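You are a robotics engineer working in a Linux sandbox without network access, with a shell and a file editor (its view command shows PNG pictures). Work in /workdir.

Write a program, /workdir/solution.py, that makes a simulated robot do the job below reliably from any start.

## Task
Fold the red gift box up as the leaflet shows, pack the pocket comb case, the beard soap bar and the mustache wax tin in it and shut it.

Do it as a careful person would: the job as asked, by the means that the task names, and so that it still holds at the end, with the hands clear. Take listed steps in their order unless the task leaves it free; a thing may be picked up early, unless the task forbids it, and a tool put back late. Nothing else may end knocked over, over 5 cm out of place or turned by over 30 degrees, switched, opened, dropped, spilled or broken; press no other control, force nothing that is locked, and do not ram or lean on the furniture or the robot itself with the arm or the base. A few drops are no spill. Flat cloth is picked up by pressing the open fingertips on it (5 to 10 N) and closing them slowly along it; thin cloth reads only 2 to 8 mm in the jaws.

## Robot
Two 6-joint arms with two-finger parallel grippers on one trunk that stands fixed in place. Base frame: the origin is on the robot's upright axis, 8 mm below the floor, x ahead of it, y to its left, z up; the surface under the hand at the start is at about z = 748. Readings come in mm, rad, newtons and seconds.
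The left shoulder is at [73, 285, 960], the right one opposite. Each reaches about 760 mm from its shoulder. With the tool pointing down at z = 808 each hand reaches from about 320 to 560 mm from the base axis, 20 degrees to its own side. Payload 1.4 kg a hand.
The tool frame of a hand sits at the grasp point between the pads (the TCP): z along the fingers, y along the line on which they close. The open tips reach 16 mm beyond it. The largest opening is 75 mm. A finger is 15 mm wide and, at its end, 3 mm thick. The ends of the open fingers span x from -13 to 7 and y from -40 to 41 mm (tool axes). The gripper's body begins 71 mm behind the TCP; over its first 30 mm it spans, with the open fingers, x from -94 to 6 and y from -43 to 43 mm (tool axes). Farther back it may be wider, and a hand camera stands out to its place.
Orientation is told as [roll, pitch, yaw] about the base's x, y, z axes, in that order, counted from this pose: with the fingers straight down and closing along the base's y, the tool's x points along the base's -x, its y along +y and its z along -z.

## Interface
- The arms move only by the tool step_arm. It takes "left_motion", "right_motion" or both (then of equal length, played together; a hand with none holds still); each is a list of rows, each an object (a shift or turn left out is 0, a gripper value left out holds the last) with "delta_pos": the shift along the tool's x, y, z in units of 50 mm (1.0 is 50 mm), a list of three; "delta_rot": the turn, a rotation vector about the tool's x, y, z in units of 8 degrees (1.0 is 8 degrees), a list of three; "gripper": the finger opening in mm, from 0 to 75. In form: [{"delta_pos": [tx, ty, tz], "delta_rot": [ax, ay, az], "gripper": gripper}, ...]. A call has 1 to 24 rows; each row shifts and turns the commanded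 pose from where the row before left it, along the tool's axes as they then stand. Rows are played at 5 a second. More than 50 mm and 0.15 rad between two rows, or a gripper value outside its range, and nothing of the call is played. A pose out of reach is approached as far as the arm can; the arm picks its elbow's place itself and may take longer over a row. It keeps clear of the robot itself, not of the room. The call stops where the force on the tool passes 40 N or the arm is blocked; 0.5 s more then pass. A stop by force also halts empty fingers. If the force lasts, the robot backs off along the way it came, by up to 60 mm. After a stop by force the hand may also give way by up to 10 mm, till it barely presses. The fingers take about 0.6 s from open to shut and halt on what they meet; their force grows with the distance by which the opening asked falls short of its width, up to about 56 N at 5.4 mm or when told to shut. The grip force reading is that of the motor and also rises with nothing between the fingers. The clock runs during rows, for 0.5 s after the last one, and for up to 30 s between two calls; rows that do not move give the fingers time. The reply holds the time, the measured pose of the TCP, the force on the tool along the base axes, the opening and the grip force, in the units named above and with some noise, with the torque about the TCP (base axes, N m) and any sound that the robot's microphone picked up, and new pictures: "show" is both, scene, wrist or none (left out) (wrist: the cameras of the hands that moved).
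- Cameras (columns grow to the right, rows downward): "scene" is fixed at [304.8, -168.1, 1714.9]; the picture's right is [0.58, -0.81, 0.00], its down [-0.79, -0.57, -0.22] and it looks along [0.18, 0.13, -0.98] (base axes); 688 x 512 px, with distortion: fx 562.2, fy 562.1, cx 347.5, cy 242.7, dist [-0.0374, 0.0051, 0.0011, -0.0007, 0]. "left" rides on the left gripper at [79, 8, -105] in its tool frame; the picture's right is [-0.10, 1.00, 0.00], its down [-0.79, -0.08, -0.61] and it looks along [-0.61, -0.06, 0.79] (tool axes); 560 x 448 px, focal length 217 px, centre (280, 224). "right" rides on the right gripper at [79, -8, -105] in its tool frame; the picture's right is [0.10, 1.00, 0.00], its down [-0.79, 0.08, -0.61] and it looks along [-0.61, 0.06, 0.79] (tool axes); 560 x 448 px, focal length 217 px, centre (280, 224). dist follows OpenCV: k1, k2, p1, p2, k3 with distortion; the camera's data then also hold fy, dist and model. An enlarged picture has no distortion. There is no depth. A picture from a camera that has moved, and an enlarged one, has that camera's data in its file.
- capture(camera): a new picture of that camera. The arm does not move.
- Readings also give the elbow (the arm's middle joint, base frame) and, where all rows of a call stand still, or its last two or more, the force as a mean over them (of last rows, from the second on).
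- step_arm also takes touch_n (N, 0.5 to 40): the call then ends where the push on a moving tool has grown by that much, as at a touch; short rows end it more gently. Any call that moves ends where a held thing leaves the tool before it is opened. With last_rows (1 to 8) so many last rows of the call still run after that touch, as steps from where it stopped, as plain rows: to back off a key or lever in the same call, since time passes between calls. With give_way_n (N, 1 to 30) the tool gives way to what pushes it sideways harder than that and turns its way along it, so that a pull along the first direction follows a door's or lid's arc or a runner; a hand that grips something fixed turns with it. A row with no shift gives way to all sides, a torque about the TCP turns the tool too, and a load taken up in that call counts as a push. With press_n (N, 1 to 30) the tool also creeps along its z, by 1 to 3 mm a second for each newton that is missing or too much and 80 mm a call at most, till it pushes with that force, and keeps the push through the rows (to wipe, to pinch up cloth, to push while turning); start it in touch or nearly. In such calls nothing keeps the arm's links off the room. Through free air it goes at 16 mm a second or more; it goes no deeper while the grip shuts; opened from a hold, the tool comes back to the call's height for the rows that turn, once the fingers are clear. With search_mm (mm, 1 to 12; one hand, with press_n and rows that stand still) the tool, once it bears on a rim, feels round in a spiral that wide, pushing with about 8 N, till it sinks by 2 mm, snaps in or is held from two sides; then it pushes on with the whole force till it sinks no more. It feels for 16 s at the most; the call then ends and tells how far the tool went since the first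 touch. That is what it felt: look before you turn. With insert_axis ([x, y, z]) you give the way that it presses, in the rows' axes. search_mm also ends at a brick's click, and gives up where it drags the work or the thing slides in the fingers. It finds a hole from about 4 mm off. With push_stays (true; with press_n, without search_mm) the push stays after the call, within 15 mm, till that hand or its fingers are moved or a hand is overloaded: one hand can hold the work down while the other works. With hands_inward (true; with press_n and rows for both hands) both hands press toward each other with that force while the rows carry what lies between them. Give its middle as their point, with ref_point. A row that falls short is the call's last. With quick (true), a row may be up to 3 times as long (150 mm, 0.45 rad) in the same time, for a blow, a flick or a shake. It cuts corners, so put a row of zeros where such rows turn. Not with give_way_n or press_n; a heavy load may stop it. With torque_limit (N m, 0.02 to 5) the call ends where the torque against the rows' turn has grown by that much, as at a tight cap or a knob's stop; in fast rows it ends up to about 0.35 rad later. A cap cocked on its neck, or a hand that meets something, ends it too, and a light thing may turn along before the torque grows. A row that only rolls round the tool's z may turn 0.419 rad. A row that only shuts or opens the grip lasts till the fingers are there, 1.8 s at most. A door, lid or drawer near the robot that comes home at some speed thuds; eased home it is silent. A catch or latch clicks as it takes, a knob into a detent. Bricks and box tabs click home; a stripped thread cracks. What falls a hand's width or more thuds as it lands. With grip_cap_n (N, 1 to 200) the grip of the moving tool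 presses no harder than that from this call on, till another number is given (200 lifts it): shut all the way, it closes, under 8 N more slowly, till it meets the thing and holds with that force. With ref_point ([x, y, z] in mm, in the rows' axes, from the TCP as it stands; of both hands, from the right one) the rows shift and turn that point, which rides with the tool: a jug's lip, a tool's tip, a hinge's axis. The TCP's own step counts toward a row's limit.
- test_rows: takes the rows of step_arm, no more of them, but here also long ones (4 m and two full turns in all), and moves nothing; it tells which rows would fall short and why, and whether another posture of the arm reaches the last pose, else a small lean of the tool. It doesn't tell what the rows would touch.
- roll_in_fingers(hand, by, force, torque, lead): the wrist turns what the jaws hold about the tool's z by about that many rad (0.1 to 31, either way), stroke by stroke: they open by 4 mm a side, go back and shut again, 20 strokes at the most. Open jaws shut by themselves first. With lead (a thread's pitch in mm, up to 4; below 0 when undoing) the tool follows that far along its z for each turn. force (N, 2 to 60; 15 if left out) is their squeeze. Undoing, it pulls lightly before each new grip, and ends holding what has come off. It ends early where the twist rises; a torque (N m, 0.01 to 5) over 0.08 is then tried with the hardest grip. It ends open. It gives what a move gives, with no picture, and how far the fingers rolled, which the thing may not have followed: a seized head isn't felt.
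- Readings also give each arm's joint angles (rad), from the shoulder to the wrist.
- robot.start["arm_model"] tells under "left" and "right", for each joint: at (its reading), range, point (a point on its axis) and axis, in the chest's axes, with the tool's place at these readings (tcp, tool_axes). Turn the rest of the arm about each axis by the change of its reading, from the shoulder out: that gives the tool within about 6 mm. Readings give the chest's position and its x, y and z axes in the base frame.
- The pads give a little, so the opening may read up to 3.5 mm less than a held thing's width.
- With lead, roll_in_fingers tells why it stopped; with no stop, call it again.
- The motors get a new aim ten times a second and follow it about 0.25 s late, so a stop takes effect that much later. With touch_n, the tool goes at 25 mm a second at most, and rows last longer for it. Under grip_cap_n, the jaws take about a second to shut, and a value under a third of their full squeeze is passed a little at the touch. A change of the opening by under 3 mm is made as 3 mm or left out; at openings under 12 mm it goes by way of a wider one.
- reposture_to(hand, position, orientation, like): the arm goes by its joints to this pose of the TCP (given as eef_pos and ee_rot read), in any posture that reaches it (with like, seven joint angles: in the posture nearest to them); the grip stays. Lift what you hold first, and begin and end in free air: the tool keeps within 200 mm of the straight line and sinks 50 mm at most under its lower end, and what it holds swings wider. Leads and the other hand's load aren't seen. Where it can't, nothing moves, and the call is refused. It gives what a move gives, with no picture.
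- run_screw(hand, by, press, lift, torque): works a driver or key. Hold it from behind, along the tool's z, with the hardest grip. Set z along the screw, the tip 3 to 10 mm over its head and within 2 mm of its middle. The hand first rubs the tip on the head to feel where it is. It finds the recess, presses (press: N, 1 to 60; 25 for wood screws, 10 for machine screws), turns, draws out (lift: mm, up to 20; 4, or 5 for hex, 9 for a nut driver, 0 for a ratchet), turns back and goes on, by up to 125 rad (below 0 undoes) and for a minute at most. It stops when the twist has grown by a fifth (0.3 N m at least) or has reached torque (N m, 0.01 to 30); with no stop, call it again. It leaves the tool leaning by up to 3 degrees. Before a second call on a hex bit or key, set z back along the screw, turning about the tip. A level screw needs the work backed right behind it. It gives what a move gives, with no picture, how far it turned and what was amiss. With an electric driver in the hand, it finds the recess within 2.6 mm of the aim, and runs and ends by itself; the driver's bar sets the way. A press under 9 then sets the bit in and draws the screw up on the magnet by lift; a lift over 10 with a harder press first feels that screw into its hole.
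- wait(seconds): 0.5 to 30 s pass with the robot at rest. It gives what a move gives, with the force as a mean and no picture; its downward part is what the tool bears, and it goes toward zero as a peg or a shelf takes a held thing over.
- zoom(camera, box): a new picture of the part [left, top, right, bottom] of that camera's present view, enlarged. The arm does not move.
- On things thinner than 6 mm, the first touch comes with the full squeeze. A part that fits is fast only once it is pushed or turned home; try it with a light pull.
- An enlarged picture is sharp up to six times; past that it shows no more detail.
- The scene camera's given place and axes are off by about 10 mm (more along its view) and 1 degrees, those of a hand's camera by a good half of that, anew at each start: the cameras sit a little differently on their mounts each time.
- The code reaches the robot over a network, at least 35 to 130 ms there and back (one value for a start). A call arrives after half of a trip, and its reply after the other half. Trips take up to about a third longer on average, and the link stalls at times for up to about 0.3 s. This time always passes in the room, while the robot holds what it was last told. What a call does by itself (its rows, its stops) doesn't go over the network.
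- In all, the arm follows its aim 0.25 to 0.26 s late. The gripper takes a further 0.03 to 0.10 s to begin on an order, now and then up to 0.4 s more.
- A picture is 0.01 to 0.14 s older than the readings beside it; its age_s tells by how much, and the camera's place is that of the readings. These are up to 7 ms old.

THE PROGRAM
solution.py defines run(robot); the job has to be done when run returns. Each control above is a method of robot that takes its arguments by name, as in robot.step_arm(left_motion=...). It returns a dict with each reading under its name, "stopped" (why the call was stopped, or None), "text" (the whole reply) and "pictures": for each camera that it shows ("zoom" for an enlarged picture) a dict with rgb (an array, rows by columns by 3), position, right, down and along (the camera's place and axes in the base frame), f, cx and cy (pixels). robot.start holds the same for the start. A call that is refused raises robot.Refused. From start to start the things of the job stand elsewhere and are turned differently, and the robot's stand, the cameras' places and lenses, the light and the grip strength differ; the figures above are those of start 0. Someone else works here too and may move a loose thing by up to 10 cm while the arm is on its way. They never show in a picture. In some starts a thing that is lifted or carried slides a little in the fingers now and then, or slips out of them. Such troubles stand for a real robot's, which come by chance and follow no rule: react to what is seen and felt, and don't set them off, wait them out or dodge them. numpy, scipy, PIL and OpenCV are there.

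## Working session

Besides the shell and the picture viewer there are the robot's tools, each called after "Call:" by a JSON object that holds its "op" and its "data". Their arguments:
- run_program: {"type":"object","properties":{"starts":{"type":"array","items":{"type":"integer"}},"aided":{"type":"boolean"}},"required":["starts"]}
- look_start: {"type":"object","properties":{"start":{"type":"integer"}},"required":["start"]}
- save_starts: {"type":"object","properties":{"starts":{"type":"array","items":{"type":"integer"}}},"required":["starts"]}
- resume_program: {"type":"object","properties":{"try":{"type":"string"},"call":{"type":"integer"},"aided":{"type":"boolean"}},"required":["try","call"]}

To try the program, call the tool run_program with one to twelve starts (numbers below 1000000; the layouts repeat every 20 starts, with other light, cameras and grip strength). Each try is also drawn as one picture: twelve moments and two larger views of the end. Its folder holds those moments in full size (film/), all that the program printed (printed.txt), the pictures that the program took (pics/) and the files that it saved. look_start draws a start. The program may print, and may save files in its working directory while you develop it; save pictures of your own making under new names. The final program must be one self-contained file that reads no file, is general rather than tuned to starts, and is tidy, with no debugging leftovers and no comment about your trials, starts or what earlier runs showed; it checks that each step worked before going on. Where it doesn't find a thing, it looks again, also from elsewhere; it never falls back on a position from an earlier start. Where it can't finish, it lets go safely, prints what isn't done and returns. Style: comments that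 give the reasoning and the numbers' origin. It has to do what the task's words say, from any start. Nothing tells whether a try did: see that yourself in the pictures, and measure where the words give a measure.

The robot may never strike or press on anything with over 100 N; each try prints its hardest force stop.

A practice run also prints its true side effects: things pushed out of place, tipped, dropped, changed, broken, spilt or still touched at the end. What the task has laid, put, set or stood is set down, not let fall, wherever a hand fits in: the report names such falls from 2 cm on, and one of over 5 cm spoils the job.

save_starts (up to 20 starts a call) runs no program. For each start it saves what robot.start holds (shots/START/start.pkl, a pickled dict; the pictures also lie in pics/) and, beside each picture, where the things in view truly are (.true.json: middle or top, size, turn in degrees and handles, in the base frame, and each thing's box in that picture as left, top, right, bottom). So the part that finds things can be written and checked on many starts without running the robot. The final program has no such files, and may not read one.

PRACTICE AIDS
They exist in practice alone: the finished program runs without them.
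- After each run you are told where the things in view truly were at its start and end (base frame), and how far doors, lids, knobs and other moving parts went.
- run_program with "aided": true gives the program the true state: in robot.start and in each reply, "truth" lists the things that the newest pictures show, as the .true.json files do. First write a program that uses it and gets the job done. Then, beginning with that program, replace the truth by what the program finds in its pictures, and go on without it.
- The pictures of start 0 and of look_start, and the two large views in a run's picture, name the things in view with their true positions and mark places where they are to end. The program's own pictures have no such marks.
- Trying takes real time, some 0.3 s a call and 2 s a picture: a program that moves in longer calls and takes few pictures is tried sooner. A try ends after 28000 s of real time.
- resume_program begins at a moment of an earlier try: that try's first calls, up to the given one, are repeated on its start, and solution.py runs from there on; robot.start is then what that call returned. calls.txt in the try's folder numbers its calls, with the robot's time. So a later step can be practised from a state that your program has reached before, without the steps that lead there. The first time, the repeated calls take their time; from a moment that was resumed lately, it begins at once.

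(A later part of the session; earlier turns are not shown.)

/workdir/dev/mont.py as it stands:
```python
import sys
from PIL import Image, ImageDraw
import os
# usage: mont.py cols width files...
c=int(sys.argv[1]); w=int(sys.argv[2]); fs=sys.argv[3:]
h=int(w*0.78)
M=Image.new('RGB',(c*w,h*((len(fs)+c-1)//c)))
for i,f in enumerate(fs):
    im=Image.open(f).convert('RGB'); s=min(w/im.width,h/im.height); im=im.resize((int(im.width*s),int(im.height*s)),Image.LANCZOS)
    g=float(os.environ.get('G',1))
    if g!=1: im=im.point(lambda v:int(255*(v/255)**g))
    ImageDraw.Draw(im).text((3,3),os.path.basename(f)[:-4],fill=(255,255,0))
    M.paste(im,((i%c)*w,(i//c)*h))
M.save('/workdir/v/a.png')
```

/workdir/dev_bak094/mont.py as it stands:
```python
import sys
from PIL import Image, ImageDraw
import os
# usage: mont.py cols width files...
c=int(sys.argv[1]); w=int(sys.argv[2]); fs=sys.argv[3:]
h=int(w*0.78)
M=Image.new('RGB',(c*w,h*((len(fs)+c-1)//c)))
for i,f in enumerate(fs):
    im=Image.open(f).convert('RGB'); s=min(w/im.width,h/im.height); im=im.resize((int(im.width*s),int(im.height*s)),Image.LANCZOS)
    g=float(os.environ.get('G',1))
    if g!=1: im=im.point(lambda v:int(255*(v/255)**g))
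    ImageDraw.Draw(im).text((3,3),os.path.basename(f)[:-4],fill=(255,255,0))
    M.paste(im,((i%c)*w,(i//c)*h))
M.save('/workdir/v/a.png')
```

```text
truly, at the start (base frame, mm): red gift box middle [350.0, -30.0, 745.0], turned -68.0 degrees; pocket comb case middle [590.0, -249.0, 752.0], turned 133.0 degrees; red gift box inside top [354.0, -29.0, 746.0], turned -68.0 degrees; beard soap bar middle [295.0, -218.0, 755.0], turned -118.0 degrees; mustache wax tin middle [449.0, 312.0, 753.0], turned 2.0 degrees; red gift box right front ear middle [314.0, -164.0, 745.0], turned to -0.0 degrees (shut 90.0, open 0.0); red gift box front wall middle [272.0, -62.0, 745.0], turned to -0.0 degrees (shut 90.0, open 0.0); red gift box right outer wall middle [394.0, -139.0, 745.0], turned to -0.0 degrees (shut 90.0, open 0.0); red gift box right wall top middle [406.0, -168.0, 745.0], turned to 0.0 degrees (shut 90.0, open 0.0); red gift box right inner wall middle [417.0, -197.0, 745.0], turned to 0.0 degrees (shut 90.0, open 0.0); red gift box left front ear middle [232.0, 42.0, 745.0], turned to -0.0 degrees (shut 90.0, open 0.0); red gift box left outer wall middle [307.0, 79.0, 745.0], turned to -0.0 degrees (shut 90.0, open 0.0); red gift box left wall top middle [295.0, 108.0, 745.0], turned to -0.0 degrees (shut 90.0, open 0.0); red gift box right back ear middle [469.0, -102.0, 745.0], turned to 0.0 degrees (shut 90.0, open 0.0); red gift box left inner wall middle [283.0, 137.0, 745.0], turned to 0.0 degrees (shut 90.0, open 0.0); red gift box back wall middle [429.0, 2.0, 745.0], turned to -0.0 degrees (shut 90.0, open 0.0)
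truly, at the end (base frame, mm): red gift box middle [386.0, -2.0, 745.0], turned -92.0 degrees; pocket comb case middle [366.0, -17.0, 754.0], turned -91.0 degrees; red gift box inside top [390.0, -2.0, 746.0], turned -92.0 degrees; mustache wax tin middle [409.0, 41.0, 755.0], turned 61.0 degrees; red gift box left wall top middle [388.0, 84.0, 803.0], turned to 96.6 degrees (shut 90.0, open 0.0); red gift box right wall top middle [383.0, -88.0, 803.0], turned to 94.7 degrees (shut 90.0, open 0.0); red gift box left front ear middle [357.0, 85.0, 773.0], turned to 89.5 degrees (shut 90.0, open 0.0); red gift box left outer wall middle [388.0, 86.0, 774.0], turned to 89.6 degrees (shut 90.0, open 0.0); red gift box right outer wall middle [383.0, -91.0, 774.0], turned to 89.6 degrees (shut 90.0, open 0.0); red gift box left lid wing middle [387.0, 78.0, 779.0], turned to 90.0 degrees (shut 90.0, open 0.0); red gift box left inner wall middle [388.0, 82.0, 774.0], turned to 83.7 degrees (shut 90.0, open 0.0); red gift box right lid wing middle [382.0, -82.0, 779.0], turned to 89.4 degrees (shut 90.0, open 0.0); red gift box right inner wall middle [383.0, -86.0, 774.0], turned to 84.6 degrees (shut 90.0, open 0.0); red gift box left back ear middle [419.0, 83.0, 772.0], turned to 89.5 degrees (shut 90.0, open 0.0); red gift box right back ear middle [414.0, -89.0, 772.0], turned to 89.5 degrees (shut 90.0, open 0.0); red gift box lid middle [386.0, -2.0, 801.0], turned to 91.0 degrees (shut 90.0, open 0.0)
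truly, parts that move: red gift box right front ear turns from 90 (shut) to 0 (open) degrees: -0 at the start, -33.9 to 156.8 on the way, 89.5 at the end; red gift box front wall turns from 90 (shut) to 0 (open) degrees: -0 at the start, -0 to 154 on the way, 89.3 at the end; red gift box right outer wall turns from 90 (shut) to 0 (open) degrees: -0 at the start, -0.8 to 90.5 on the way, 89.6 at the end; red gift box right wall top turns from 90 (shut) to 0 (open) degrees: 0 at the start, -0.3 to 95.9 on the way, 94.7 at the end; red gift box right inner wall turns from 90 (shut) to 0 (open) degrees: 0 at the start, 0 to 108.4 on the way, 84.6 at the end; red gift box left front ear turns from 90 (shut) to 0 (open) degrees: -0 at the start, -32.1 to 156.7 on the way, 89.5 at the end; red gift box left outer wall turns from 90 (shut) to 0 (open) degrees: -0 at the start, -0.1 to 90.6 on the way, 89.6 at the end; red gift box left wall top turns from 90 (shut) to 0 (open) degrees: -0 at the start, -0.3 to 102.5 on the way, 96.6 at the end
The box is folded, packed and shut.

start 174: the program ran to its end; ended at 2018 s after 1169 calls; force stops 0; side effects: none; picture: runs/146_start174/film.png
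truly, at the start (base frame, mm): red gift box middle [298.0, -159.0, 733.0], turned -97.0 degrees; pocket comb case middle [478.0, -444.0, 740.0], turned 73.0 degrees; red gift box inside top [302.0, -159.0, 734.0], turned -97.0 degrees; beard soap bar middle [292.0, -422.0, 742.0], turned 68.0 degrees; mustache wax tin middle [326.0, 195.0, 741.0], turned -111.0 degrees; red gift box left outer wall middle [311.0, -42.0, 733.0], turned to -0.0 degrees (shut 90.0, open 0.0); red gift box left wall top middle [315.0, -11.0, 733.0], turned to 0.0 degrees (shut 90.0, open 0.0); red gift box left front ear middle [228.0, -40.0, 733.0], turned to -0.0 degrees (shut 90.0, open 0.0); red gift box left inner wall middle [318.0, 19.0, 733.0], turned to 0.0 degrees (shut 90.0, open 0.0); red gift box right inner wall middle [278.0, -338.0, 733.0], turned to 0.0 degrees (shut 90.0, open 0.0); red gift box left back ear middle [393.0, -59.0, 733.0], turned to 0.0 degrees (shut 90.0, open 0.0); red gift box right wall top middle [281.0, -307.0, 733.0], turned to 0.0 degrees (shut 90.0, open 0.0); red gift box front wall middle [214.0, -149.0, 733.0], turned to 0.0 degrees (shut 90.0, open 0.0); red gift box right outer wall middle [285.0, -276.0, 733.0], turned to -0.0 degrees (shut 90.0, open 0.0); red gift box back wall middle [383.0, -169.0, 733.0], turned to -0.0 degrees (shut 90.0, open 0.0); red gift box right back ear middle [368.0, -278.0, 733.0], turned to 0.0 degrees (shut 90.0, open 0.0)
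truly, at the end (base frame, mm): red gift box middle [390.0, -4.0, 733.0], turned -90.0 degrees; red gift box inside top [394.0, -4.0, 734.0], turned -90.0 degrees; mustache wax tin middle [414.0, 37.0, 743.0], turned -20.0 degrees; red gift box left wall top middle [391.0, 82.0, 791.0], turned to 96.1 degrees (shut 90.0, open 0.0); red gift box right wall top middle [390.0, -90.0, 791.0], turned to 94.7 degrees (shut 90.0, open 0.0); red gift box left outer wall middle [391.0, 85.0, 762.0], turned to 89.6 degrees (shut 90.0, open 0.0); red gift box left lid wing middle [390.0, 77.0, 767.0], turned to 87.9 degrees (shut 90.0, open 0.0); red gift box left inner wall middle [391.0, 80.0, 762.0], turned to 84.2 degrees (shut 90.0, open 0.0); red gift box right outer wall middle [390.0, -92.0, 762.0], turned to 89.6 degrees (shut 90.0, open 0.0); red gift box right lid wing middle [389.0, -84.0, 767.0], turned to 90.0 degrees (shut 90.0, open 0.0); red gift box left back ear middle [422.0, 82.0, 760.0], turned to 89.5 degrees (shut 90.0, open 0.0); red gift box lid middle [390.0, -4.0, 789.0], turned to 91.1 degrees (shut 90.0, open 0.0); red gift box front wall middle [334.0, -4.0, 762.0], turned to 89.3 degrees (shut 90.0, open 0.0); red gift box tuck flap middle [336.0, -4.0, 761.0], turned to 88.5 degrees (shut 90.0, open 0.0); red gift box back wall middle [446.0, -4.0, 762.0], turned to 91.1 degrees (shut 90.0, open 0.0)
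truly, parts that move: red gift box left outer wall turns from 90 (shut) to 0 (open) degrees: -0 at the start, -0.3 to 90.5 on the way, 89.6 at the end; red gift box left wall top turns from 90 (shut) to 0 (open) degrees: 0 at the start, -0.1 to 103.5 on the way, 96.1 at the end; red gift box left front ear turns from 90 (shut) to 0 (open) degrees: -0 at the start, -39.3 to 154.3 on the way, 89.5 at the end; red gift box left inner wall turns from 90 (shut) to 0 (open) degrees: 0 at the start, 0 to 107.2 on the way, 84.2 at the end; red gift box right inner wall turns from 90 (shut) to 0 (open) degrees: 0 at the start, 0 to 109.4 on the way, 84.6 at the end; red gift box left back ear turns from 90 (shut) to 0 (open) degrees: 0 at the start, -28.5 to 156.6 on the way, 89.5 at the end; red gift box right wall top turns from 90 (shut) to 0 (open) degrees: 0 at the start, -0.4 to 95.9 on the way, 94.7 at the end; red gift box front wall turns from 90 (shut) to 0 (open) degrees: 0 at the start, 0 to 155.4 on the way, 89.3 at the end
The box is folded, packed and shut.
```

```bash
cd /workdir; cp solution.py bak7/solution_146.py; sed -n 1985,2036p solution.py; sed -n 2099,2176p solution.py
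```

```text
            with suppress(Trouble):
                self.put_back()
        for hand in HANDS:
            here = self.here(hand)
            u, _, z = here.pose[:3, 3]
            if hand in self.way_out or z > 215 or (u > 220 and z > 100):
                continue
            loose = here._replace(jaws=min(75, self.arms[hand].width + 10))
            for way in -50 * here.pose[:3, 2] + (0, 0, 15), (10, 0, 40), (40, 0, 10):
                with suppress(Trouble):
                    self.go(hand, *[loose] * 3, beside(loose, *way), step=10, grip_cap_n=200)
                    break

    def get_clear(self):
        for _ in range(3):
            with suppress(Trouble):
                return self.withdraw()
            self.back_off()
        raise Failure('the hands cannot get clear of the box')

    def try_once(self, what, action, hand=None, **expected):
        """Do the action, draw back and look.  expected: the folds that it should leave."""
        try:
            action()
        except Trouble as trouble:
            print(f'{what}: {trouble}')
            self.back_off()
        self.get_clear()
        self.inspect({crease(hand, name): angle for name, angle in expected.items()})

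    def until(self, what, done, action, hand=None, tries=3, **expected):
        """Try the action until the check passes."""
        while not done():
            if not tries:
                raise Failure(f'could not {what}')
            self.try_once(what, action, hand, **expected)
            tries -= 1

    def bend(self, hand, action, least, tries=3, settle=False, **expected):
        """Repeat a fold until the first of the named panels keeps at least that angle."""
        def attempt():
            if settle:
                self.settle_box()
            action(hand)

        name = next(iter(expected))
        self.until(f'fold the {crease(hand, name)}', lambda: self.angle(hand, name) >= least, attempt,
                   hand, tries, **expected)

    def lock(self, hand, *names):
        """These creases stay square from now on, and are no longer measured."""
        self.locked |= {crease(hand, name) for name in names}

    def fold_side(self, hand):
        clicks = self.clicks        # each side has two tabs
        self.slide()
        self.until(f'lift the {hand} side', lambda: self.side_lift(hand) > 22, lambda: self.pop_side(hand),
                   hand, 8, top=8, inner=24)
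        self.bend(hand, self.raise_side, 35, outer=46, top=8, inner=33)
        self.until(f'latch the {hand} side', lambda: self.clicks >= clicks + 2, lambda: self.latch_side(hand),
                   hand, 4, outer=90, top=90, inner=90)
        self.lock(hand, 'outer', 'top', 'inner', 'front_ear', 'back_ear')

    def fold_left_side(self):
        self.fold_side('left')

    def fold_right_side(self):
        self.fold_side('right')
        self.lock(None, 'front', 'back')

    def is_packed(self, name):
        self.locate(name)
        u, v, _ = np.abs(apply(self.in_box(name), thing_outline(name))).max(0)
        return u < 88 and v < 60

    def pack_things(self):
        self.slide()
        for name in THINGS:
            self.until(f'pack the {name}', lambda: self.is_packed(name), lambda: self.pack(name), tries=6)

    def make_room_for_flaps(self):
        def has_room(name):
            self.locate(name)
            return not self.crowding(name).any()

        for name in THINGS:     # setting one down may have shoved another one
            self.until(f'ease the {name} inward', lambda: has_room(name), lambda: self.ease_inward(name), tries=5)

    def fold_flaps(self):
        self.slide()
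        for hand in HANDS:
            self.bend(hand, self.fold_wing, 85, wing=92)
        self.bend('right', self.fold_tuck, 60, tuck=73)
        if self.folds['tuck'] < 71:     # a full press leaves 75 degrees; a flatter flap is harder to lead in
            self.try_once('press the tuck flap on', lambda: self.fold_tuck('right'), tuck=75)

    def shut_lid(self):
        def lower():
            self.bend('right', self.lower_lid, 45, lid=50, tuck=73)

        def lead_in(hand):
            lower()         # a miss may have drawn the lid up again
            self.tuck_in(hand)

        def attempt():      # with its flap outside the box, the lid springs back to about 55 degrees
            self.bend('right', lead_in, 64, tries=5, lid=78, tuck=95)
            self.press_lid('right')

        self.slide()
        lower()
        for hand in HANDS:
            self.lock(hand, 'wing')
        self.until('press the lid home', lambda: self.lid_home and self.folds['lid'] > 85, attempt, lid=90)

    STEPS = ('calibrate', 'clear_table', 'lift_back_wall', 'lift_front_wall', 'stand_long_walls', 'fold_ears',
             'fold_left_side', 'fold_right_side', 'pack_things', 'make_room_for_flaps', 'fold_flaps', 'shut_lid')


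def run(robot):
    job = Job(robot)
    for number, step in enumerate(job.STEPS):
        try:
            getattr(job, step)()
        except (Trouble, Failure, ValueError, cv2.error) as reason:     # the last two: a picture too poor to fit
            print(f'Stopped: {reason}.  Not done:', ', '.join(job.STEPS[number:]).replace('_', ' '))
            with suppress(Failure):
                job.back_off()
                job.get_clear()
            return
    print('The box is folded, packed and shut.')
```

```bash
cd /workdir; sed -n 1298,1338p solution.py; sed -n 1462,1640p solution.py
```

```text
    def bear_down(self, hand, spot, force):
        self.go(hand, *[pressing(spot, 3)] * 3, step=3)
        if self.stray(hand)[2] < -7:
            raise Trouble('the holding hand has missed the box')
        self.go(hand, pressing(spot, force))

    def pop(self, hand, holder, edge, radius, start, top, duck=0):
        """Lift a flap off the table.  Nothing gets under flat card, so a pad is pushed against its
        cut edge and carries it up by friction, on an arc about the crease.  The very tip may lose
        the edge, but leaves it a little higher each time, till a stroke has a lasting hold.
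        duck: how much farther the hand rocks toward the robot on its way, to pass the lid's wing."""
        # Rocking the hand puts the pad's corner lowest; near the trunk, the hand camera has less room for that.
        rock = np.interp(self.box[0, 3] + edge[1], (294, 312), (3, 11))

        def pad(out, up, push=0, down=0):
            R = abreast(6, rock + np.interp(-out, (3, 13), (0, duck)), -4)
            return aim((edge[0] + out, edge[1], up), R, (-push, 0, -down), 50, (6, -25, 0))

        def brace(push):    # the holder leans against the push, so that its soft joints stay put
            return holder._replace(force=holder.force - (.7 * push, 0, 0))

        def stroke(push, angles, seconds):
            self.go(hand, pad(4, 6), step=15, exact=True)
            # Land 3 mm outside the edge and slide in; the table's friction takes 2.4 N of the push.
            self.go(hand, pad(3, 0, 0, 1), pad(3, 0, 0, 2.5), *[pad(3, 0, 0, 4)] * 2, *[pad(0, 0, 6.4, 4)] * 2,
                    pad(0, 0, push, 4), other=[holder] * 7 + [brace(4)] * 3 + [brace(push)], step=2)
            arc = [cos_sin(angle) for angle in angles]
            self.go(hand, *[pad(radius * (c - 1), radius * s, push * c, .8 * push * s) for c, s in arc], step=11)
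            self.wait(seconds)
            held = self.stray(hand)[0] > -6     # without the edge, the pushing hand overshoots
            c, s = arc[-1]
            self.go(hand, pad(radius * (c - 1), .8 * radius * s), pad(10, .7 * radius * s), pad(10, 25), other=[holder])
            return held

        self.enter(hand, pad(8, 40))
        for _ in range(4):
            if start > 12 or stroke(6, (10, 20, 40), 3):
                break
        stroke(4, range(20, top + 1, 20), 7)
        self.go(hand, beside(pad(12, 60), 15))

        self.enter(hand, beside(shut(start, 9), 45, 0, 25))
        self.go(hand, beside(shut(start, 9), 30, 0, 3), shut(start, 9), step=12, exact=True)
        self.go(hand, *map(shut, np.linspace(start, 95, 7)[1:]), step=10)
        self.go(hand, shut(75, 3), shut(55, 3), shut(42, 8), *[spread(42, 8)] * 3, step=10)
        self.go(hand, *map(spread, (60, 80, 100)), step=10)
        self.go(hand, *map(spread, np.linspace(100, top, 7)[1:]), step=4)
        self.wait(7)
        rest = sprung_back(top)
        off = spread(rest, 12)
        self.go(hand, *[spread(top + part * (rest - top), 2 * part) for part in (.25, .5, .75, 1)],
                off, beside(off, 60, 0, 20), step=6)

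    def pop_side(self, hand):
        self.pop(hand, self.hold_base(OTHER[hand]), (206.8, -13), 58, self.side_lift(hand), 80, duck=21)

    def side_bend(self, hand):
        """The ridge's two creases lie too close together for the cameras to tell them apart."""
        return self.angle(hand, 'top') + self.angle(hand, 'inner')

    def side_lift(self, hand):
        return self.angle(hand, 'outer') + self.side_bend(hand)

    def raise_side(self, hand):
        """The back of the inner finger pushes the raised end inward until the outer wall stands."""
        self.hold_base(OTHER[hand])
        jaws = 70

        def finger(outer, top, inner, push=0, gap=0):
            T, total = panel('inner', outer=outer, top=top, inner=inner), outer + top + inner
            if total < 80:      # on the cut edge, 12 mm above the tip; later the tip on the face
                point, spot = apply(T, (206.8, -5, 0)), (0, jaws / 2 + 5, -12)
            else:
                point, spot = apply(T, (195, -5, -2)), (0, jaws / 2 + 1.5, -1)
            return aim(point + (gap, 0, 0), abreast(np.interp(total, (32, 100, 140), (8, 25, 35)), 33),
                       push * T[:3, 2], jaws, spot)

        self.enter(hand, beside(finger(0, 8, 24, gap=20), z=25))
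        self.go(hand, finger(0, 8, 24, gap=10), step=12, exact=True)
        shapes = [(0, 8, 24), (0, 12, 33), (0, 15, 45)] + [(outer, 18, 52) for outer in (8, 20, 35, 50, 65, 78, 87)]
        self.go(hand, *[finger(*shape, push=1.5) for shape in shapes], step=8)
        self.wait(6)
        self.go(hand, finger(75, 14, 42), finger(60, 10, 32), finger(50, 8, 28, gap=8),
                finger(45, 8, 28, gap=25), step=10)

    def crease_ridge(self, hand):
        """The side wall has two creases 5 mm apart.  The stiffer one gives only when the ridge is
        pressed hard from above, and without it the tabs cannot reach their slots."""
        def finger(outer, top, inner, inward=0, down=0, gap=0):
            point = apply(panel('inner', outer=outer, top=top, inner=inner), (175, -10, -1))
            return aim(point + (gap, 0, 0), abreast(76, 10), (-inward, 0, -down), 0, (3, -2, 0))

        bent = np.clip(self.side_bend(hand) - 15, 33, 70)
        self.enter(hand, finger(44, 8, bent, gap=25))
        self.go(hand, finger(44, 8, bent, gap=10), exact=True)
        self.go(hand, *[finger(outer, 8, bent, .6) for outer in (44, 60, 70, 80, 88)], step=6)
        self.go(hand, finger(90, 15, max(bent, 50), 1.5, 1.5), finger(90, 20, 70, 1.5, 3), step=4)
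        for force in (10, 15, 20, 25):
            if self.stray(hand)[2] < -18:
                raise Trouble('the finger has slipped off the ridge')
            self.go(hand, *[finger(90, 20, 70, 3, force)] * 2, step=4)
        self.wait(6)
        self.go(hand, finger(90, 20, 70, 1, 2), *[finger(outer, 20, 40) for outer in (88, 70, 50)],
                finger(50, 20, 30, gap=20), step=6)

    def roll_side(self, hand):
        """Pinch the inner wall down over the ears, then draw it down until its tabs click home."""
        def rear(outer, gap=0, push=0):     # the lower fingertip on the outer wall, the upper one over the flap's end
            point = apply(panel('outer', outer=outer), (130, -8, 0)) + (gap, 0, 0)
            R = abreast(np.interp(outer, (50, 90), (55, 45)), np.interp(outer, (50, 90), (24, 30)))
            return aim(point, R, (-push, 0, 0), 74, (4, -37, 0))

        def pinch(top, inner, down_inside, up_outside):
            a = apply(panel('inner', outer=89, top=top, inner=inner), (151 + down_inside, -5, 0))
            b = apply(panel('outer', outer=89), (88.3 + up_outside, -5, 0))
            R = abreast(np.degrees(np.arctan2(a[2] - b[2], b[0] - a[0])), 33)
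            return aim((a + b) / 2, R, (-1, 0, -.7), min(75, norm(b - a)), (4, 0, 0))

        self.enter(hand, beside(rear(46, 35), z=35))
        self.go(hand, rear(46, 5), step=15, exact=True)
        try:
            self.go(hand, *[rear(outer, push=1) for outer in (50, 60, 70, 80, 89)], step=6)
            for shape in (54, 16, 34, 38), (55, 40, 40, 34), (68, 48, 40, 32), (80, 56, 40, 28), (86, 62, 42, 22):
                self.go(hand, *[pinch(*shape)] * 3, step=3, turn=.05)
                if self.arms[hand].width > pinch(*shape).jaws + 10:
                    raise Trouble('the flap stands edgewise in the jaws')
            self.go(hand, astride(19, 0, 30), astride(18, -4, 25), step=3, turn=.05)
            for width in 20, 15, 10:        # the tabs scrape over the base here, so the grip is capped
                self.go(hand, *[astride(18, -4, width)] * 3, step=2, turn=.05, grip_cap_n=18)
            self.go(hand, *[astride(18, -4, 6, 0)] * 4, *[astride(18, 0, 6, 0)] * 2)
            self.draw_down(hand)
        finally:
            # Out by the way in: a wall that has not latched springs open and would hang in rising jaws.
            self.go(hand, astride(34, 20, 74), *map(rear, (88, 70, 46)), beside(rear(46, 35), z=35),
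                    step=10, grip_cap_n=200)

    def draw_down(self, hand):
        """A firm pinch carries the tabs past their slots; under a light one they drop in as the jaws slide down."""
        clicks = self.clicks
        for _ in range(3):
            self.go(hand, *[astride(18, 0, 6, 0)] * 8, grip_cap_n=3)
            for z in 12, 8:
                self.go(hand, *[astride(z, 0, 6, 0, 7)] * 4, step=.7)
            self.go(hand, astride(12, 0, 6, 0), *[astride(12, 0, 13)] * 3, astride(20, 0, 13), step=4)
            if self.clicks > clicks:
                break
        self.go(hand, *[astride(18, 0, 50)] * 3, step=4)

    def seat_side(self, hand):
        """For a wall that stays rolled over but has not clicked: draw it down again, then press on its ridge."""
        over = beside(astride(80, 0, 36), 14)
        self.enter(hand, over)
        self.go(hand, beside(over, z=-60), step=10, exact=True)
        self.go(hand, astride(20, 0, 13), step=3)
        self.draw_down(hand)
        self.go(hand, beside(over, z=-55), over, self.gate(over), step=10, grip_cap_n=200)
        self.hold_wall(hand, 18)

    def latch_side(self, hand):
        self.hold_any_side(OTHER[hand])
        if self.angle(hand, 'outer') > 80:
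            return self.seat_side(hand)
        if self.side_bend(hand) < 90:       # bent any farther, the flap would duck under the finger
            self.crease_ridge(hand)
        self.roll_side(hand)

    def fold_wing(self, hand):
        """The other hand steadies the upright lid by the tuck flap, which is still flat."""
        holder, start, top = OTHER[hand], min(self.angle(hand, 'wing'), 45), 153
        lid = dict(back=90, lid=0)

        def steady(u, z, jaws=None, down=0):
            return aim((u, 55, z), facing(0, 24), (0, 0, -down), jaws)

        def finger(angle, gap=0):
            R = facing(np.interp(angle, (0, 155), (360, 348)), 50, np.interp(angle, (0, 155), (362, 330)))
            return against('wing', dict(lid, wing=angle), (119, 188), R, gap, 1)

        self.swing({holder: steady(150, 215, 50), hand: beside(finger(start, 15), 70, 0, 20)})
        self.go(holder, steady(70, 205), steady(10, 203), other=[finger(start, 12)], exact=True)
        self.way_out[holder] = [steady(10, 203, 40)] * 3 + [steady(70, 205), steady(150, 215)]
        self.go(holder, *[steady(10, 203, 0)] * 5, steady(10, 203, 0, 4))
        for angles in np.linspace(start, 50, 3), (70, 95), (115, 135, top):
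            self.go(hand, *map(finger, angles), step=8)
        self.wait(7)
        rest = sprung_back(top)
        self.go(hand, *[finger(top + part * (rest - top), 2 * part) for part in (.25, .5, .75, 1)],
                finger(rest, 15), step=8)

    def fold_tuck(self, hand):
        """A push would bend the lid instead, so the nearly shut jaws twist the flap like a wrench.
        Once it is bent over, a finger can press it on from above."""
        self.hold_wall(OTHER[hand], 10, v=-30)
        top = 132

        def wrench(angle, up=10, jaws=4, lid=0):
            R = abreast(90, 0, np.interp(angle, (20, 80), (65, 90)))
            flap = panel('tuck', back=90, lid=lid, tuck=angle - lid)
            return Aim(flap @ pose(R, (0, 223.7 + up, 1)), np.zeros(3), jaws)

        def finger(angle, gap=0, down=2, farthest=None):
            R = rx(np.interp(farthest or angle, (60, 150), (5, 20))) @ facing(0, 25)
            return pressing(against('tuck', dict(back=90, tuck=angle), (0, 264.7), R, gap), down)

        if self.angle(hand, 'tuck') < 40:
            self.swing({hand: beside(wrench(0, 75, 40), 140, -30)})
            self.go(hand, wrench(0, 68, 40), wrench(0, 10, 40), exact=True)
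            self.go(hand, *[wrench(0)] * 3, *[wrench(a, lid=-a / 9) for a in (15, 30, 45, 60, 75, 86)])
            self.wait(7)
            self.go(hand, wrench(70, lid=-4), wrench(58), wrench(58, jaws=30), wrench(58, 75, 30),
                    beside(wrench(58, 75, 0), 0, 10, 25))
        else:
            self.enter(hand, finger(55, 25, 0))
        self.go(hand, finger(55, 25, 0), finger(55, 10, 0), exact=True)
        for angles in (55, 70, 85), (100, 115, top):
            self.go(hand, *map(finger, angles), step=8)
        self.wait(8)
        rest = sprung_back(top)
        self.go(hand, *[finger(a, 0, 0, top) for a in np.linspace(top, rest, 5)[1:]], finger(rest, 25, 0, top), step=8)
```

View /workdir/runs/146_start154/film.png

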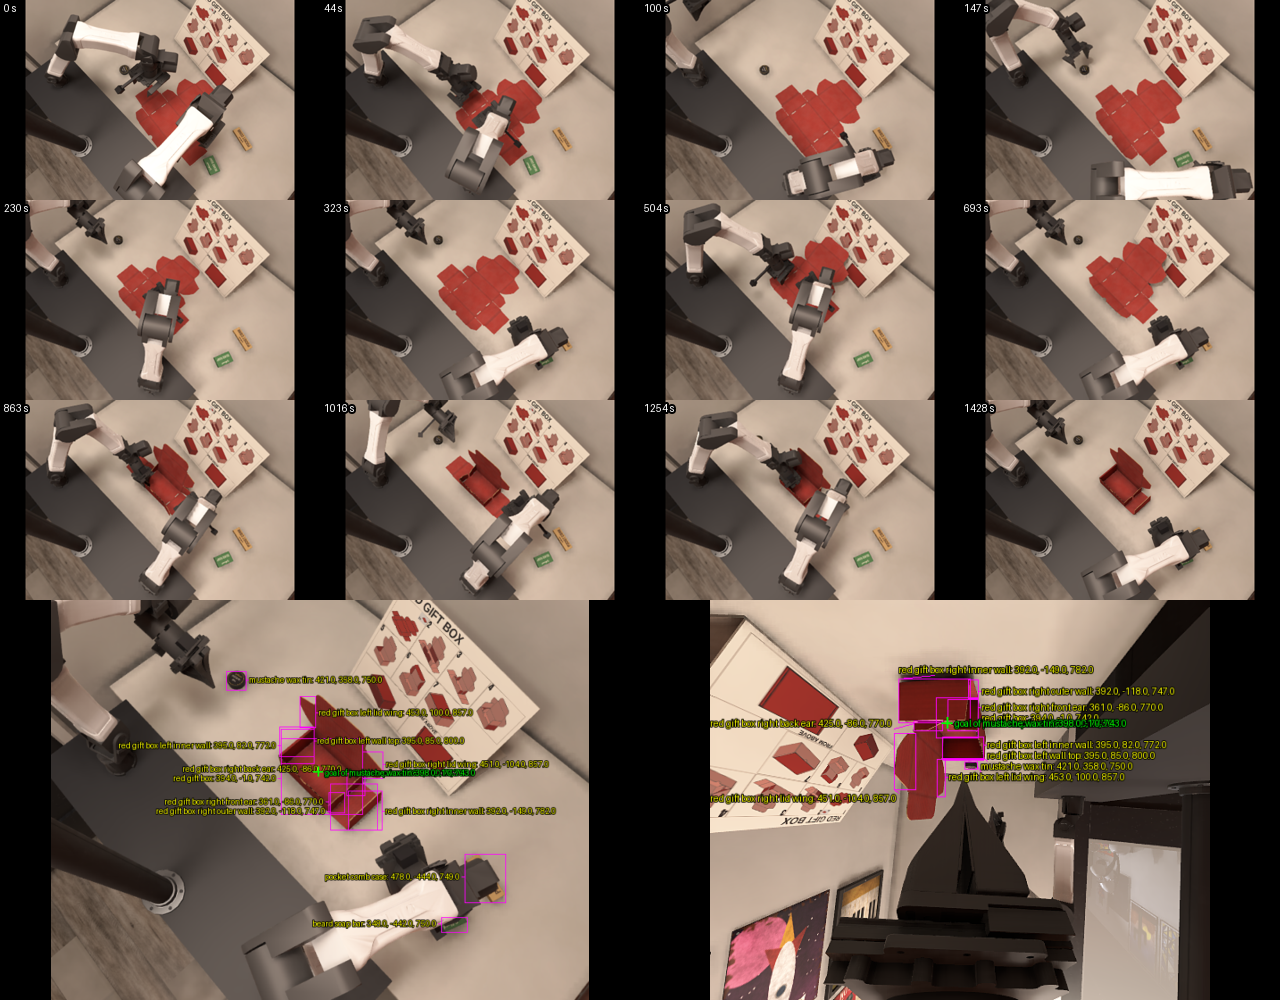

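```bash
cd /workdir; awk '$1>=700' runs/146_start154/calls.txt | awk '{printf "%s:%s:%s ", $1,$2,substr($4,1,1)} END{print ""}'; ls runs/146_start154/pics/*zoom.png | tail -18 | tr '\n' ' '; python3 dev/mont.py 3 420 $(ls runs/146_start154/pics/*zoom.png | tail -15)
```

```text
700:1190.5:s 701:1192.4:s 702:1194.5:s 703:1196.2:s 704:1197.0:s 705:1198.8:s 706:1199.9:s 707:1201.6:s 708:1203.3:s 709:1204.1:s 710:1206.5:s 711:1208.7:s 712:1211.7:s 713:1214.3:s 714:1216.5:s 715:1218.7:s 716:1222.6:s 717:1224.2:s 718:1226.8:s 719:1230.2:s 720:1230.3:z 721:1230.4:z 722:1230.5:z 723:1233.6:s 724:1235.6:s 725:1237.6:s 726:1238.4:s 727:1239.2:s 728:1240.0:s 729:1240.8:s 730:1242.5:s 731:1243.7:s 732:1248.1:s 733:1249.3:s 734:1250.5:s 735:1251.3:s 736:1254.4:s 737:1256.2:s 738:1259.8:w 739:1261.8:s 740:1262.8:s 741:1263.6:s 742:1264.4:s 743:1265.2:s 744:1266.0:s 745:1268.9:s 746:1271.4:s 747:1279.0:w 748:1281.2:s 749:1282.2:s 750:1283.4:s 751:1287.0:s 752:1291.5:s 753:1291.6:z 754:1291.7:z 755:1291.8:z 756:1295.0:s 757:1297.0:s 758:1299.0:s 759:1300.6:s 760:1301.8:s 761:1305.2:s 762:1306.5:s 763:1307.7:s 764:1308.5:s 765:1309.3:s 766:1310.1:s 767:1310.9:s 768:1316.3:s 769:1318.0:s 770:1324.6:w 771:1328.0:s 772:1329.2:s 773:1332.8:s 774:1336.4:s 775:1336.5:z 776:1336.6:z 777:1336.7:z 778:1339.8:s 779:1341.8:s 780:1343.8:s 781:1345.4:s 782:1346.6:s 783:1350.0:s 784:1351.3:s 785:1352.5:s 786:1353.3:s 787:1354.1:s 788:1354.9:s 789:1360.3:s 790:1361.5:s 791:1368.1:w 792:1371.6:s 793:1372.8:s 794:1376.4:s 795:1379.9:s 796:1380.0:z 797:1380.1:z 798:1380.2:z 799:1383.3:s 800:1385.3:s 801:1387.4:s 802:1388.2:s 803:1389.0:s 804:1389.8:s 805:1390.6:s 806:1392.2:s 807:1393.4:s 808:1396.9:s 809:1398.1:s 810:1399.4:s 811:1400.2:s 812:1401.0:s 813:1406.5:s 814:1407.9:s 815:1414.5:w 816:1417.9:s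 817:1419.2:s 818:1422.8:s 819:1426.4:s 820:1426.5:z 821:1426.6:z 822:1426.7:z 823:1428.3:s 
runs/146_start154/pics/721_zoom.png runs/146_start154/pics/722_zoom.png runs/146_start154/pics/723_zoom.png runs/146_start154/pics/778_zoom.png runs/146_start154/pics/779_zoom.png runs/146_start154/pics/780_zoom.png runs/146_start154/pics/812_zoom.png runs/146_start154/pics/813_zoom.png runs/146_start154/pics/814_zoom.png runs/146_start154/pics/835_zoom.png runs/146_start154/pics/836_zoom.png runs/146_start154/pics/837_zoom.png runs/146_start154/pics/856_zoom.png runs/146_start154/pics/857_zoom.png runs/146_start154/pics/858_zoom.png runs/146_start154/pics/881_zoom.png runs/146_start154/pics/882_zoom.png runs/146_start154/pics/883_zoom.png 
```

View /workdir/v/a.png

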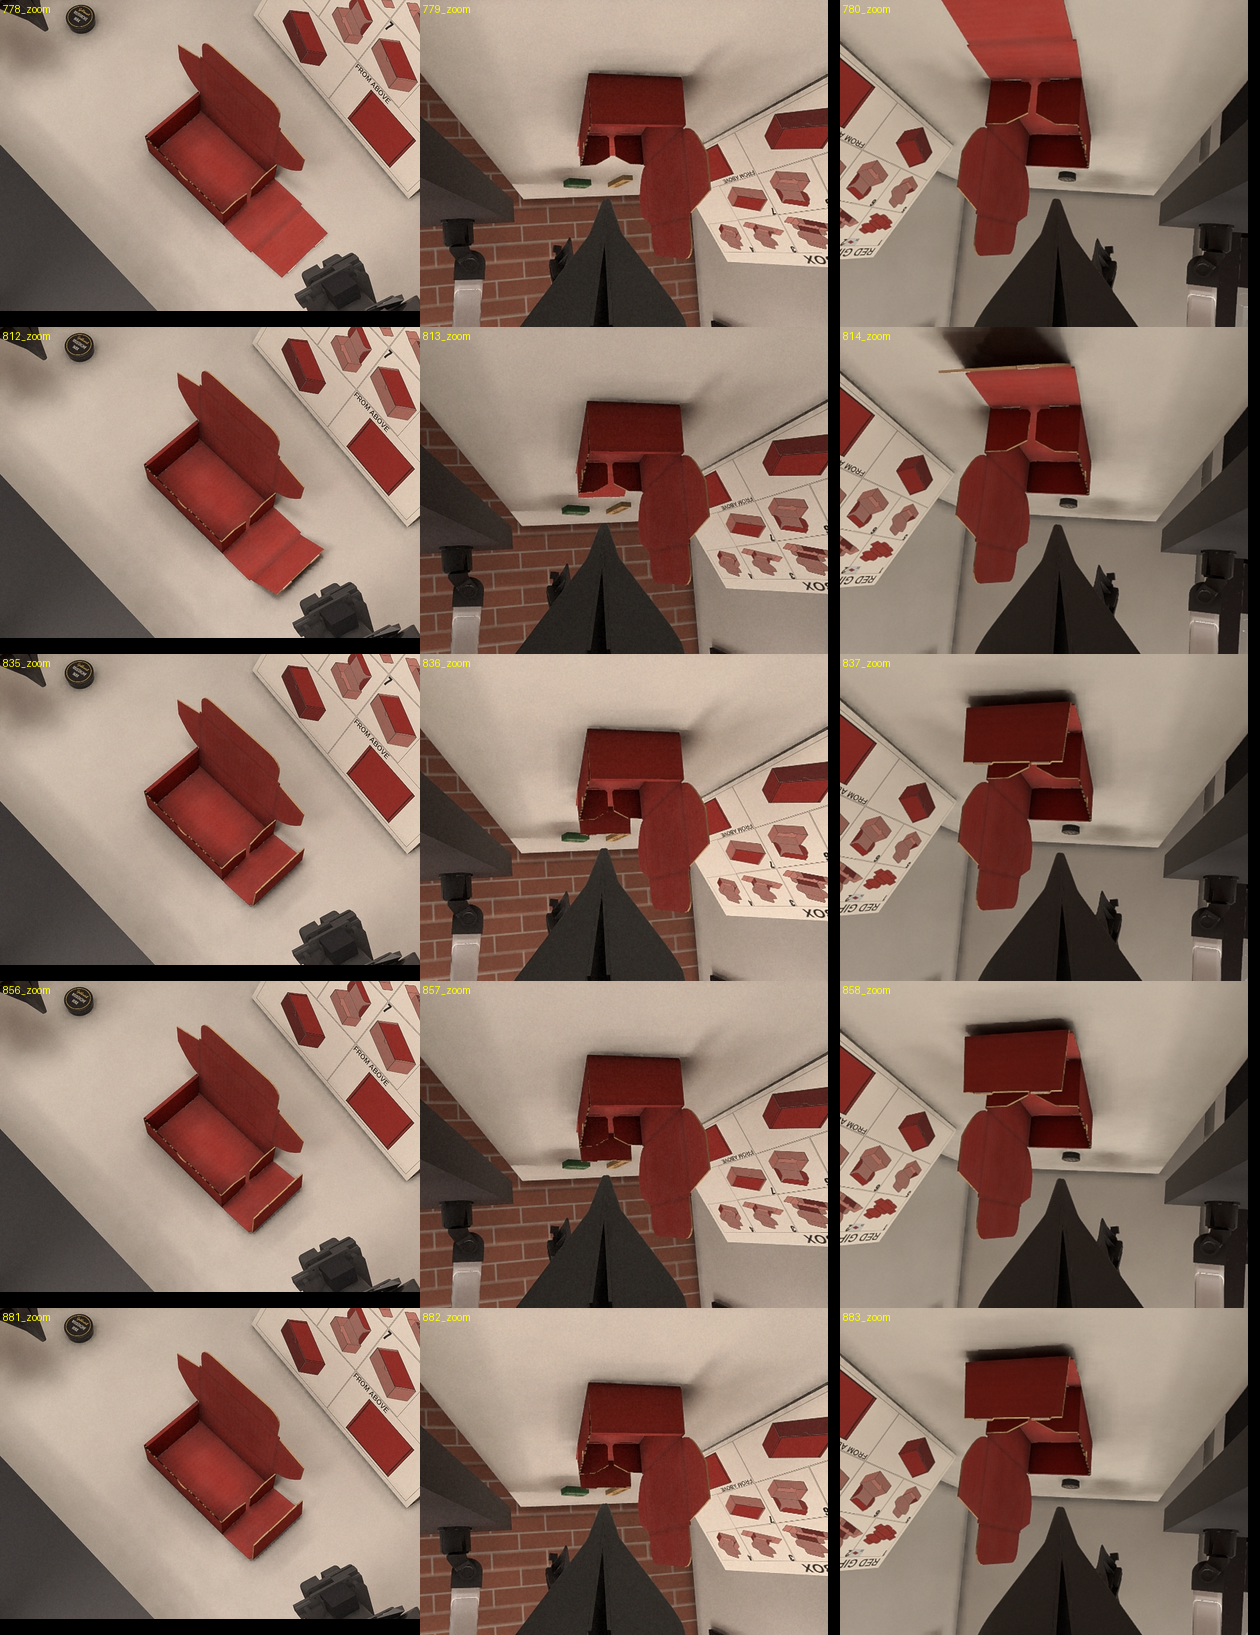

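```bash
cd /workdir; sed -n 1640,1722p solution.py; awk '$1>=1085' runs/146_start155/calls.txt | awk '{printf "%s:%s:%s ", $1,int($2),substr($4,1,1)} END{print ""}'; python3 dev/mont.py 6 300 $(ls runs/146_start155/pics/*zoom.png | sort -t/ -k4 -n | tail -24)
```

```text
    @staticmethod
    def on_lid(angle, gap=0, forward=0, down=0):
        R = rx(np.interp(angle, (0, 45, 90), (-6, 0, 5))) @ facing(0, np.interp(angle, (0, 60), (45, 30)))
        return pressing(against('lid', dict(back=90, lid=angle), (-5, 202), R, gap), down, forward)

    def lower_lid(self, hand):
        """Bring the lid down until the tuck flap nearly meets the front wall; it springs back half way."""
        start = min(self.angle(hand, 'lid'), 30)
        self.hold_corner(OTHER[hand])
        self.enter(hand, beside(self.on_lid(start, 8), z=50))
        self.go(hand, self.on_lid(start, 8), exact=True)
        self.go(hand, *[self.on_lid(a, 0, 2, 1) for a in np.linspace(start, 38, 4)], self.on_lid(50, 0, 1, 1), step=8)
        self.wait(6)
        self.go(hand, self.on_lid(40), self.on_lid(30), step=8)
        self.leave(OTHER[hand])     # it is in the wing's way; from here on the push is downward and holds the box
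        self.go(hand, *[self.on_lid(a, down=1) for a in (42, 54, 65, 75, 83)], step=8)
        self.wait(8)
        self.go(hand, *map(self.on_lid, (70, 60, 50)), self.on_lid(50, 30), step=8)

    def tuck_in(self, hand):
        """The flap's end passes inside the front wall only while it is bent by more than 103 degrees.
        One hand stands behind the box; the other pinches flap and lid and leads both down."""
        lid, tuck, steerer = self.angle(hand, 'lid'), self.angle(hand, 'tuck'), OTHER[hand]

        def stop(gap, z=20, push=0):
            return aim((-8, 67 + gap, z), rx(-10) @ facing(0, 36), (0, -push, 0), 0)

        def rear(lid):
            return apply(panel('lid', back=90, lid=lid), (5, 193.7, -4))

        def pinch(front, lid, push=0):      # the front fingertip at that (v, z), the rear one on the lid
            a, b = np.r_[5, front], rear(lid)
            R = rx(np.degrees(np.arctan2(b[2] - a[2], b[1] - a[1]))) @ facing(0, 38)
            return aim((a + b) / 2, R, (0, push, 0), min(75, norm(b - a)))

        def press(lid):     # the rear finger alone; the front one passes outside the wall
            return aim(rear(lid), rx(10) @ facing(0, 38), (0, 0, -1), 56, (0, -28, 0))

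        _, end, height = apply(panel('tuck', back=90, lid=lid, tuck=tuck), (5, 275.6, 0))
        over = pinch((end + 7, height + 23), lid - 8)
        self.enter(hand, stop(12, 110))
        self.go(hand, stop(8, 40), stop(4), step=15, exact=True)
        self.enter(steerer, beside(over, 40, 0, 40))
        self.go(steerer, over, exact=True)
        self.go(hand, stop(0), step=3)
        # At first the lid ducks instead of the flap bending, so the front finger goes down before it goes in.
        # Once the flap hangs steeply, the finger rises to carry its end over the wall.
        path = [(end + 8, 80, 51, 0), (end + 18, 86, 51, .5), (-47, 94, 48, 1), (-36, 99, 48, 1.5),
                (-41, 86, 55, 2), (-43, 78, 61, 1.5), (-45, 69, 69, 1.5)]
        try:
            for v, z, angle, push in path:
                self.go(steerer, pinch((v, z), angle, push), other=[stop(0, push=max(1, push))], step=2, turn=.05)
                if self.arms[steerer].width > self.arms[steerer].goal.jaws + 7:
                    raise Trouble('the lid has slid up between the jaws')
            self.go(steerer, press(74), other=[stop(0)], step=3, turn=.05)
            self.go(steerer, press(86), step=3)
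        finally:        # wide open, the jaws cannot take the box along
            loose = self.here(steerer)._replace(jaws=75)
            self.go(steerer, *[loose] * 3, beside(loose, *-75 * loose.pose[:3, 2]), other=[stop(10)])
            self.go(hand, stop(15, 108))

    def press_lid(self, hand):
        self.enter(hand, self.on_lid(70, 25))
        self.go(hand, self.on_lid(72, 4), exact=True)
        path = (75, 1), (80, 2), (85, 3), (90, 3), (90, 6)      # the flaps rub on the walls, harder toward the end
        self.go(hand, *[self.on_lid(angle, down=force) for angle, force in path], step=3)
        self.wait(8)
        # A shut lid's top is 58 mm up.  The fingertip tells that more finely than the cameras do.
        self.lid_home = self.arms[hand].tip()[2, 3] - self.box[2, 3] < 62
        self.go(hand, self.on_lid(90), self.on_lid(90, 60), step=8)


# ---------------------------------------------------------------------------- carrying

def hand_corners(jaws):
    """The corners of a hand, from its fingertips: fingers, body, camera and wrist."""
    return np.array([(x, side * y, z) for side in (-1, 1) for x, y, z in (
        (7, jaws / 2 + 3, 0), (-90, jaws / 2 + 29, -73), (7, jaws / 2 + 29, -73), (-93, 43, -108),
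        (102, 21, -115), (102, 21, -143), (-84, 40, -200))])


class Packer(Folder):
1085:1920:s 1086:1920:z 1087:1921:z 1088:1921:z 1089:1925:s 1090:1926:s 1091:1928:s 1092:1928:s 1093:1929:s 1094:1930:s 1095:1931:s 1096:1933:s 1097:1934:s 1098:1936:s 1099:1938:s 1100:1940:s 1101:1940:s 1102:1941:s 1103:1942:s 1104:1946:s 1105:1952:w 1106:1954:s 1107:1957:s 1108:1960:s 1109:1969:w 1110:1972:s 1111:1975:s 1112:1978:s 1113:1978:z 1114:1979:z 1115:1979:z 1116:1981:s 1117:1984:s 1118:1986:s 1119:1987:s 1120:1988:s 1121:1991:s 1122:1992:s 1123:1993:s 1124:1994:s 1125:1994:s 1126:1995:s 1127:1996:s 1128:1997:s 1129:2000:s 1130:2002:s 1131:2005:s 1132:2007:s 1133:2007:z 1134:2007:z 1135:2007:z 1136:2010:s 1137:2012:s 1138:2014:s 1139:2015:s 1140:2016:s 1141:2017:s 1142:2018:s 1143:2019:s 1144:2022:s 1145:2023:s 1146:2024:s 1147:2025:s 1148:2029:s 1149:2030:s 1150:2032:s 1151:2033:s 1152:2035:s 1153:2037:s 1154:2039:s 1155:2043:s 1156:2045:s 1157:2046:s 1158:2048:s 1159:2050:s 1160:2053:s 1161:2055:s 1162:2055:z 1163:2055:z 1164:2055:z 1165:2057:s 1166:2060:s 1167:2062:s 1168:2063:s 1169:2064:s 1170:2065:s 1171:2066:s 1172:2067:s 1173:2069:s 1174:2071:s 1175:2072:s 1176:2073:s 1177:2076:s 1178:2078:s 1179:2080:s 1180:2081:s 1181:2083:s 1182:2085:s 1183:2087:s 1184:2090:s 1185:2092:s 1186:2094:s 1187:2095:s 1188:2097:s 1189:2100:s 1190:2102:s 1191:2102:z 1192:2102:z 1193:2102:z 1194:2104:s 1195:2107:s 1196:2109:s 1197:2110:s 1198:2112:s 1199:2114:s 1200:2115:s 1201:2116:s 1202:2117:s 1203:2118:s 1204:2119:s 1205:2120:s 1206:2123:s 1207:2124:s 1208:2126:s 1209:2128:s 1210:2130:s 1211:2132:s 1212:2133:s 1213:2137:s 1214:2139:s 1215:2141:s 1216:2142:s 1217:2145:s 1218:2147:s 1219:2149:s 1220:2149:z 1221:2150:z 1222:2150:z 1223:2152:s 1224:2154:s 1225:2156:s 1226:2157:s 1227:2158:s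 1228:2160:s 1229:2162:s 1230:2163:s 1231:2164:s 1232:2165:s 1233:2166:s 1234:2167:s 1235:2168:s 1236:2171:s 1237:2173:s 1238:2175:s 1239:2176:s 1240:2178:s 1241:2180:s 1242:2182:s 1243:2184:s 1244:2186:s 1245:2188:s 1246:2190:s 1247:2192:s 1248:2195:s 1249:2197:s 1250:2197:z 1251:2197:z 1252:2197:z 1253:2199:s 
```

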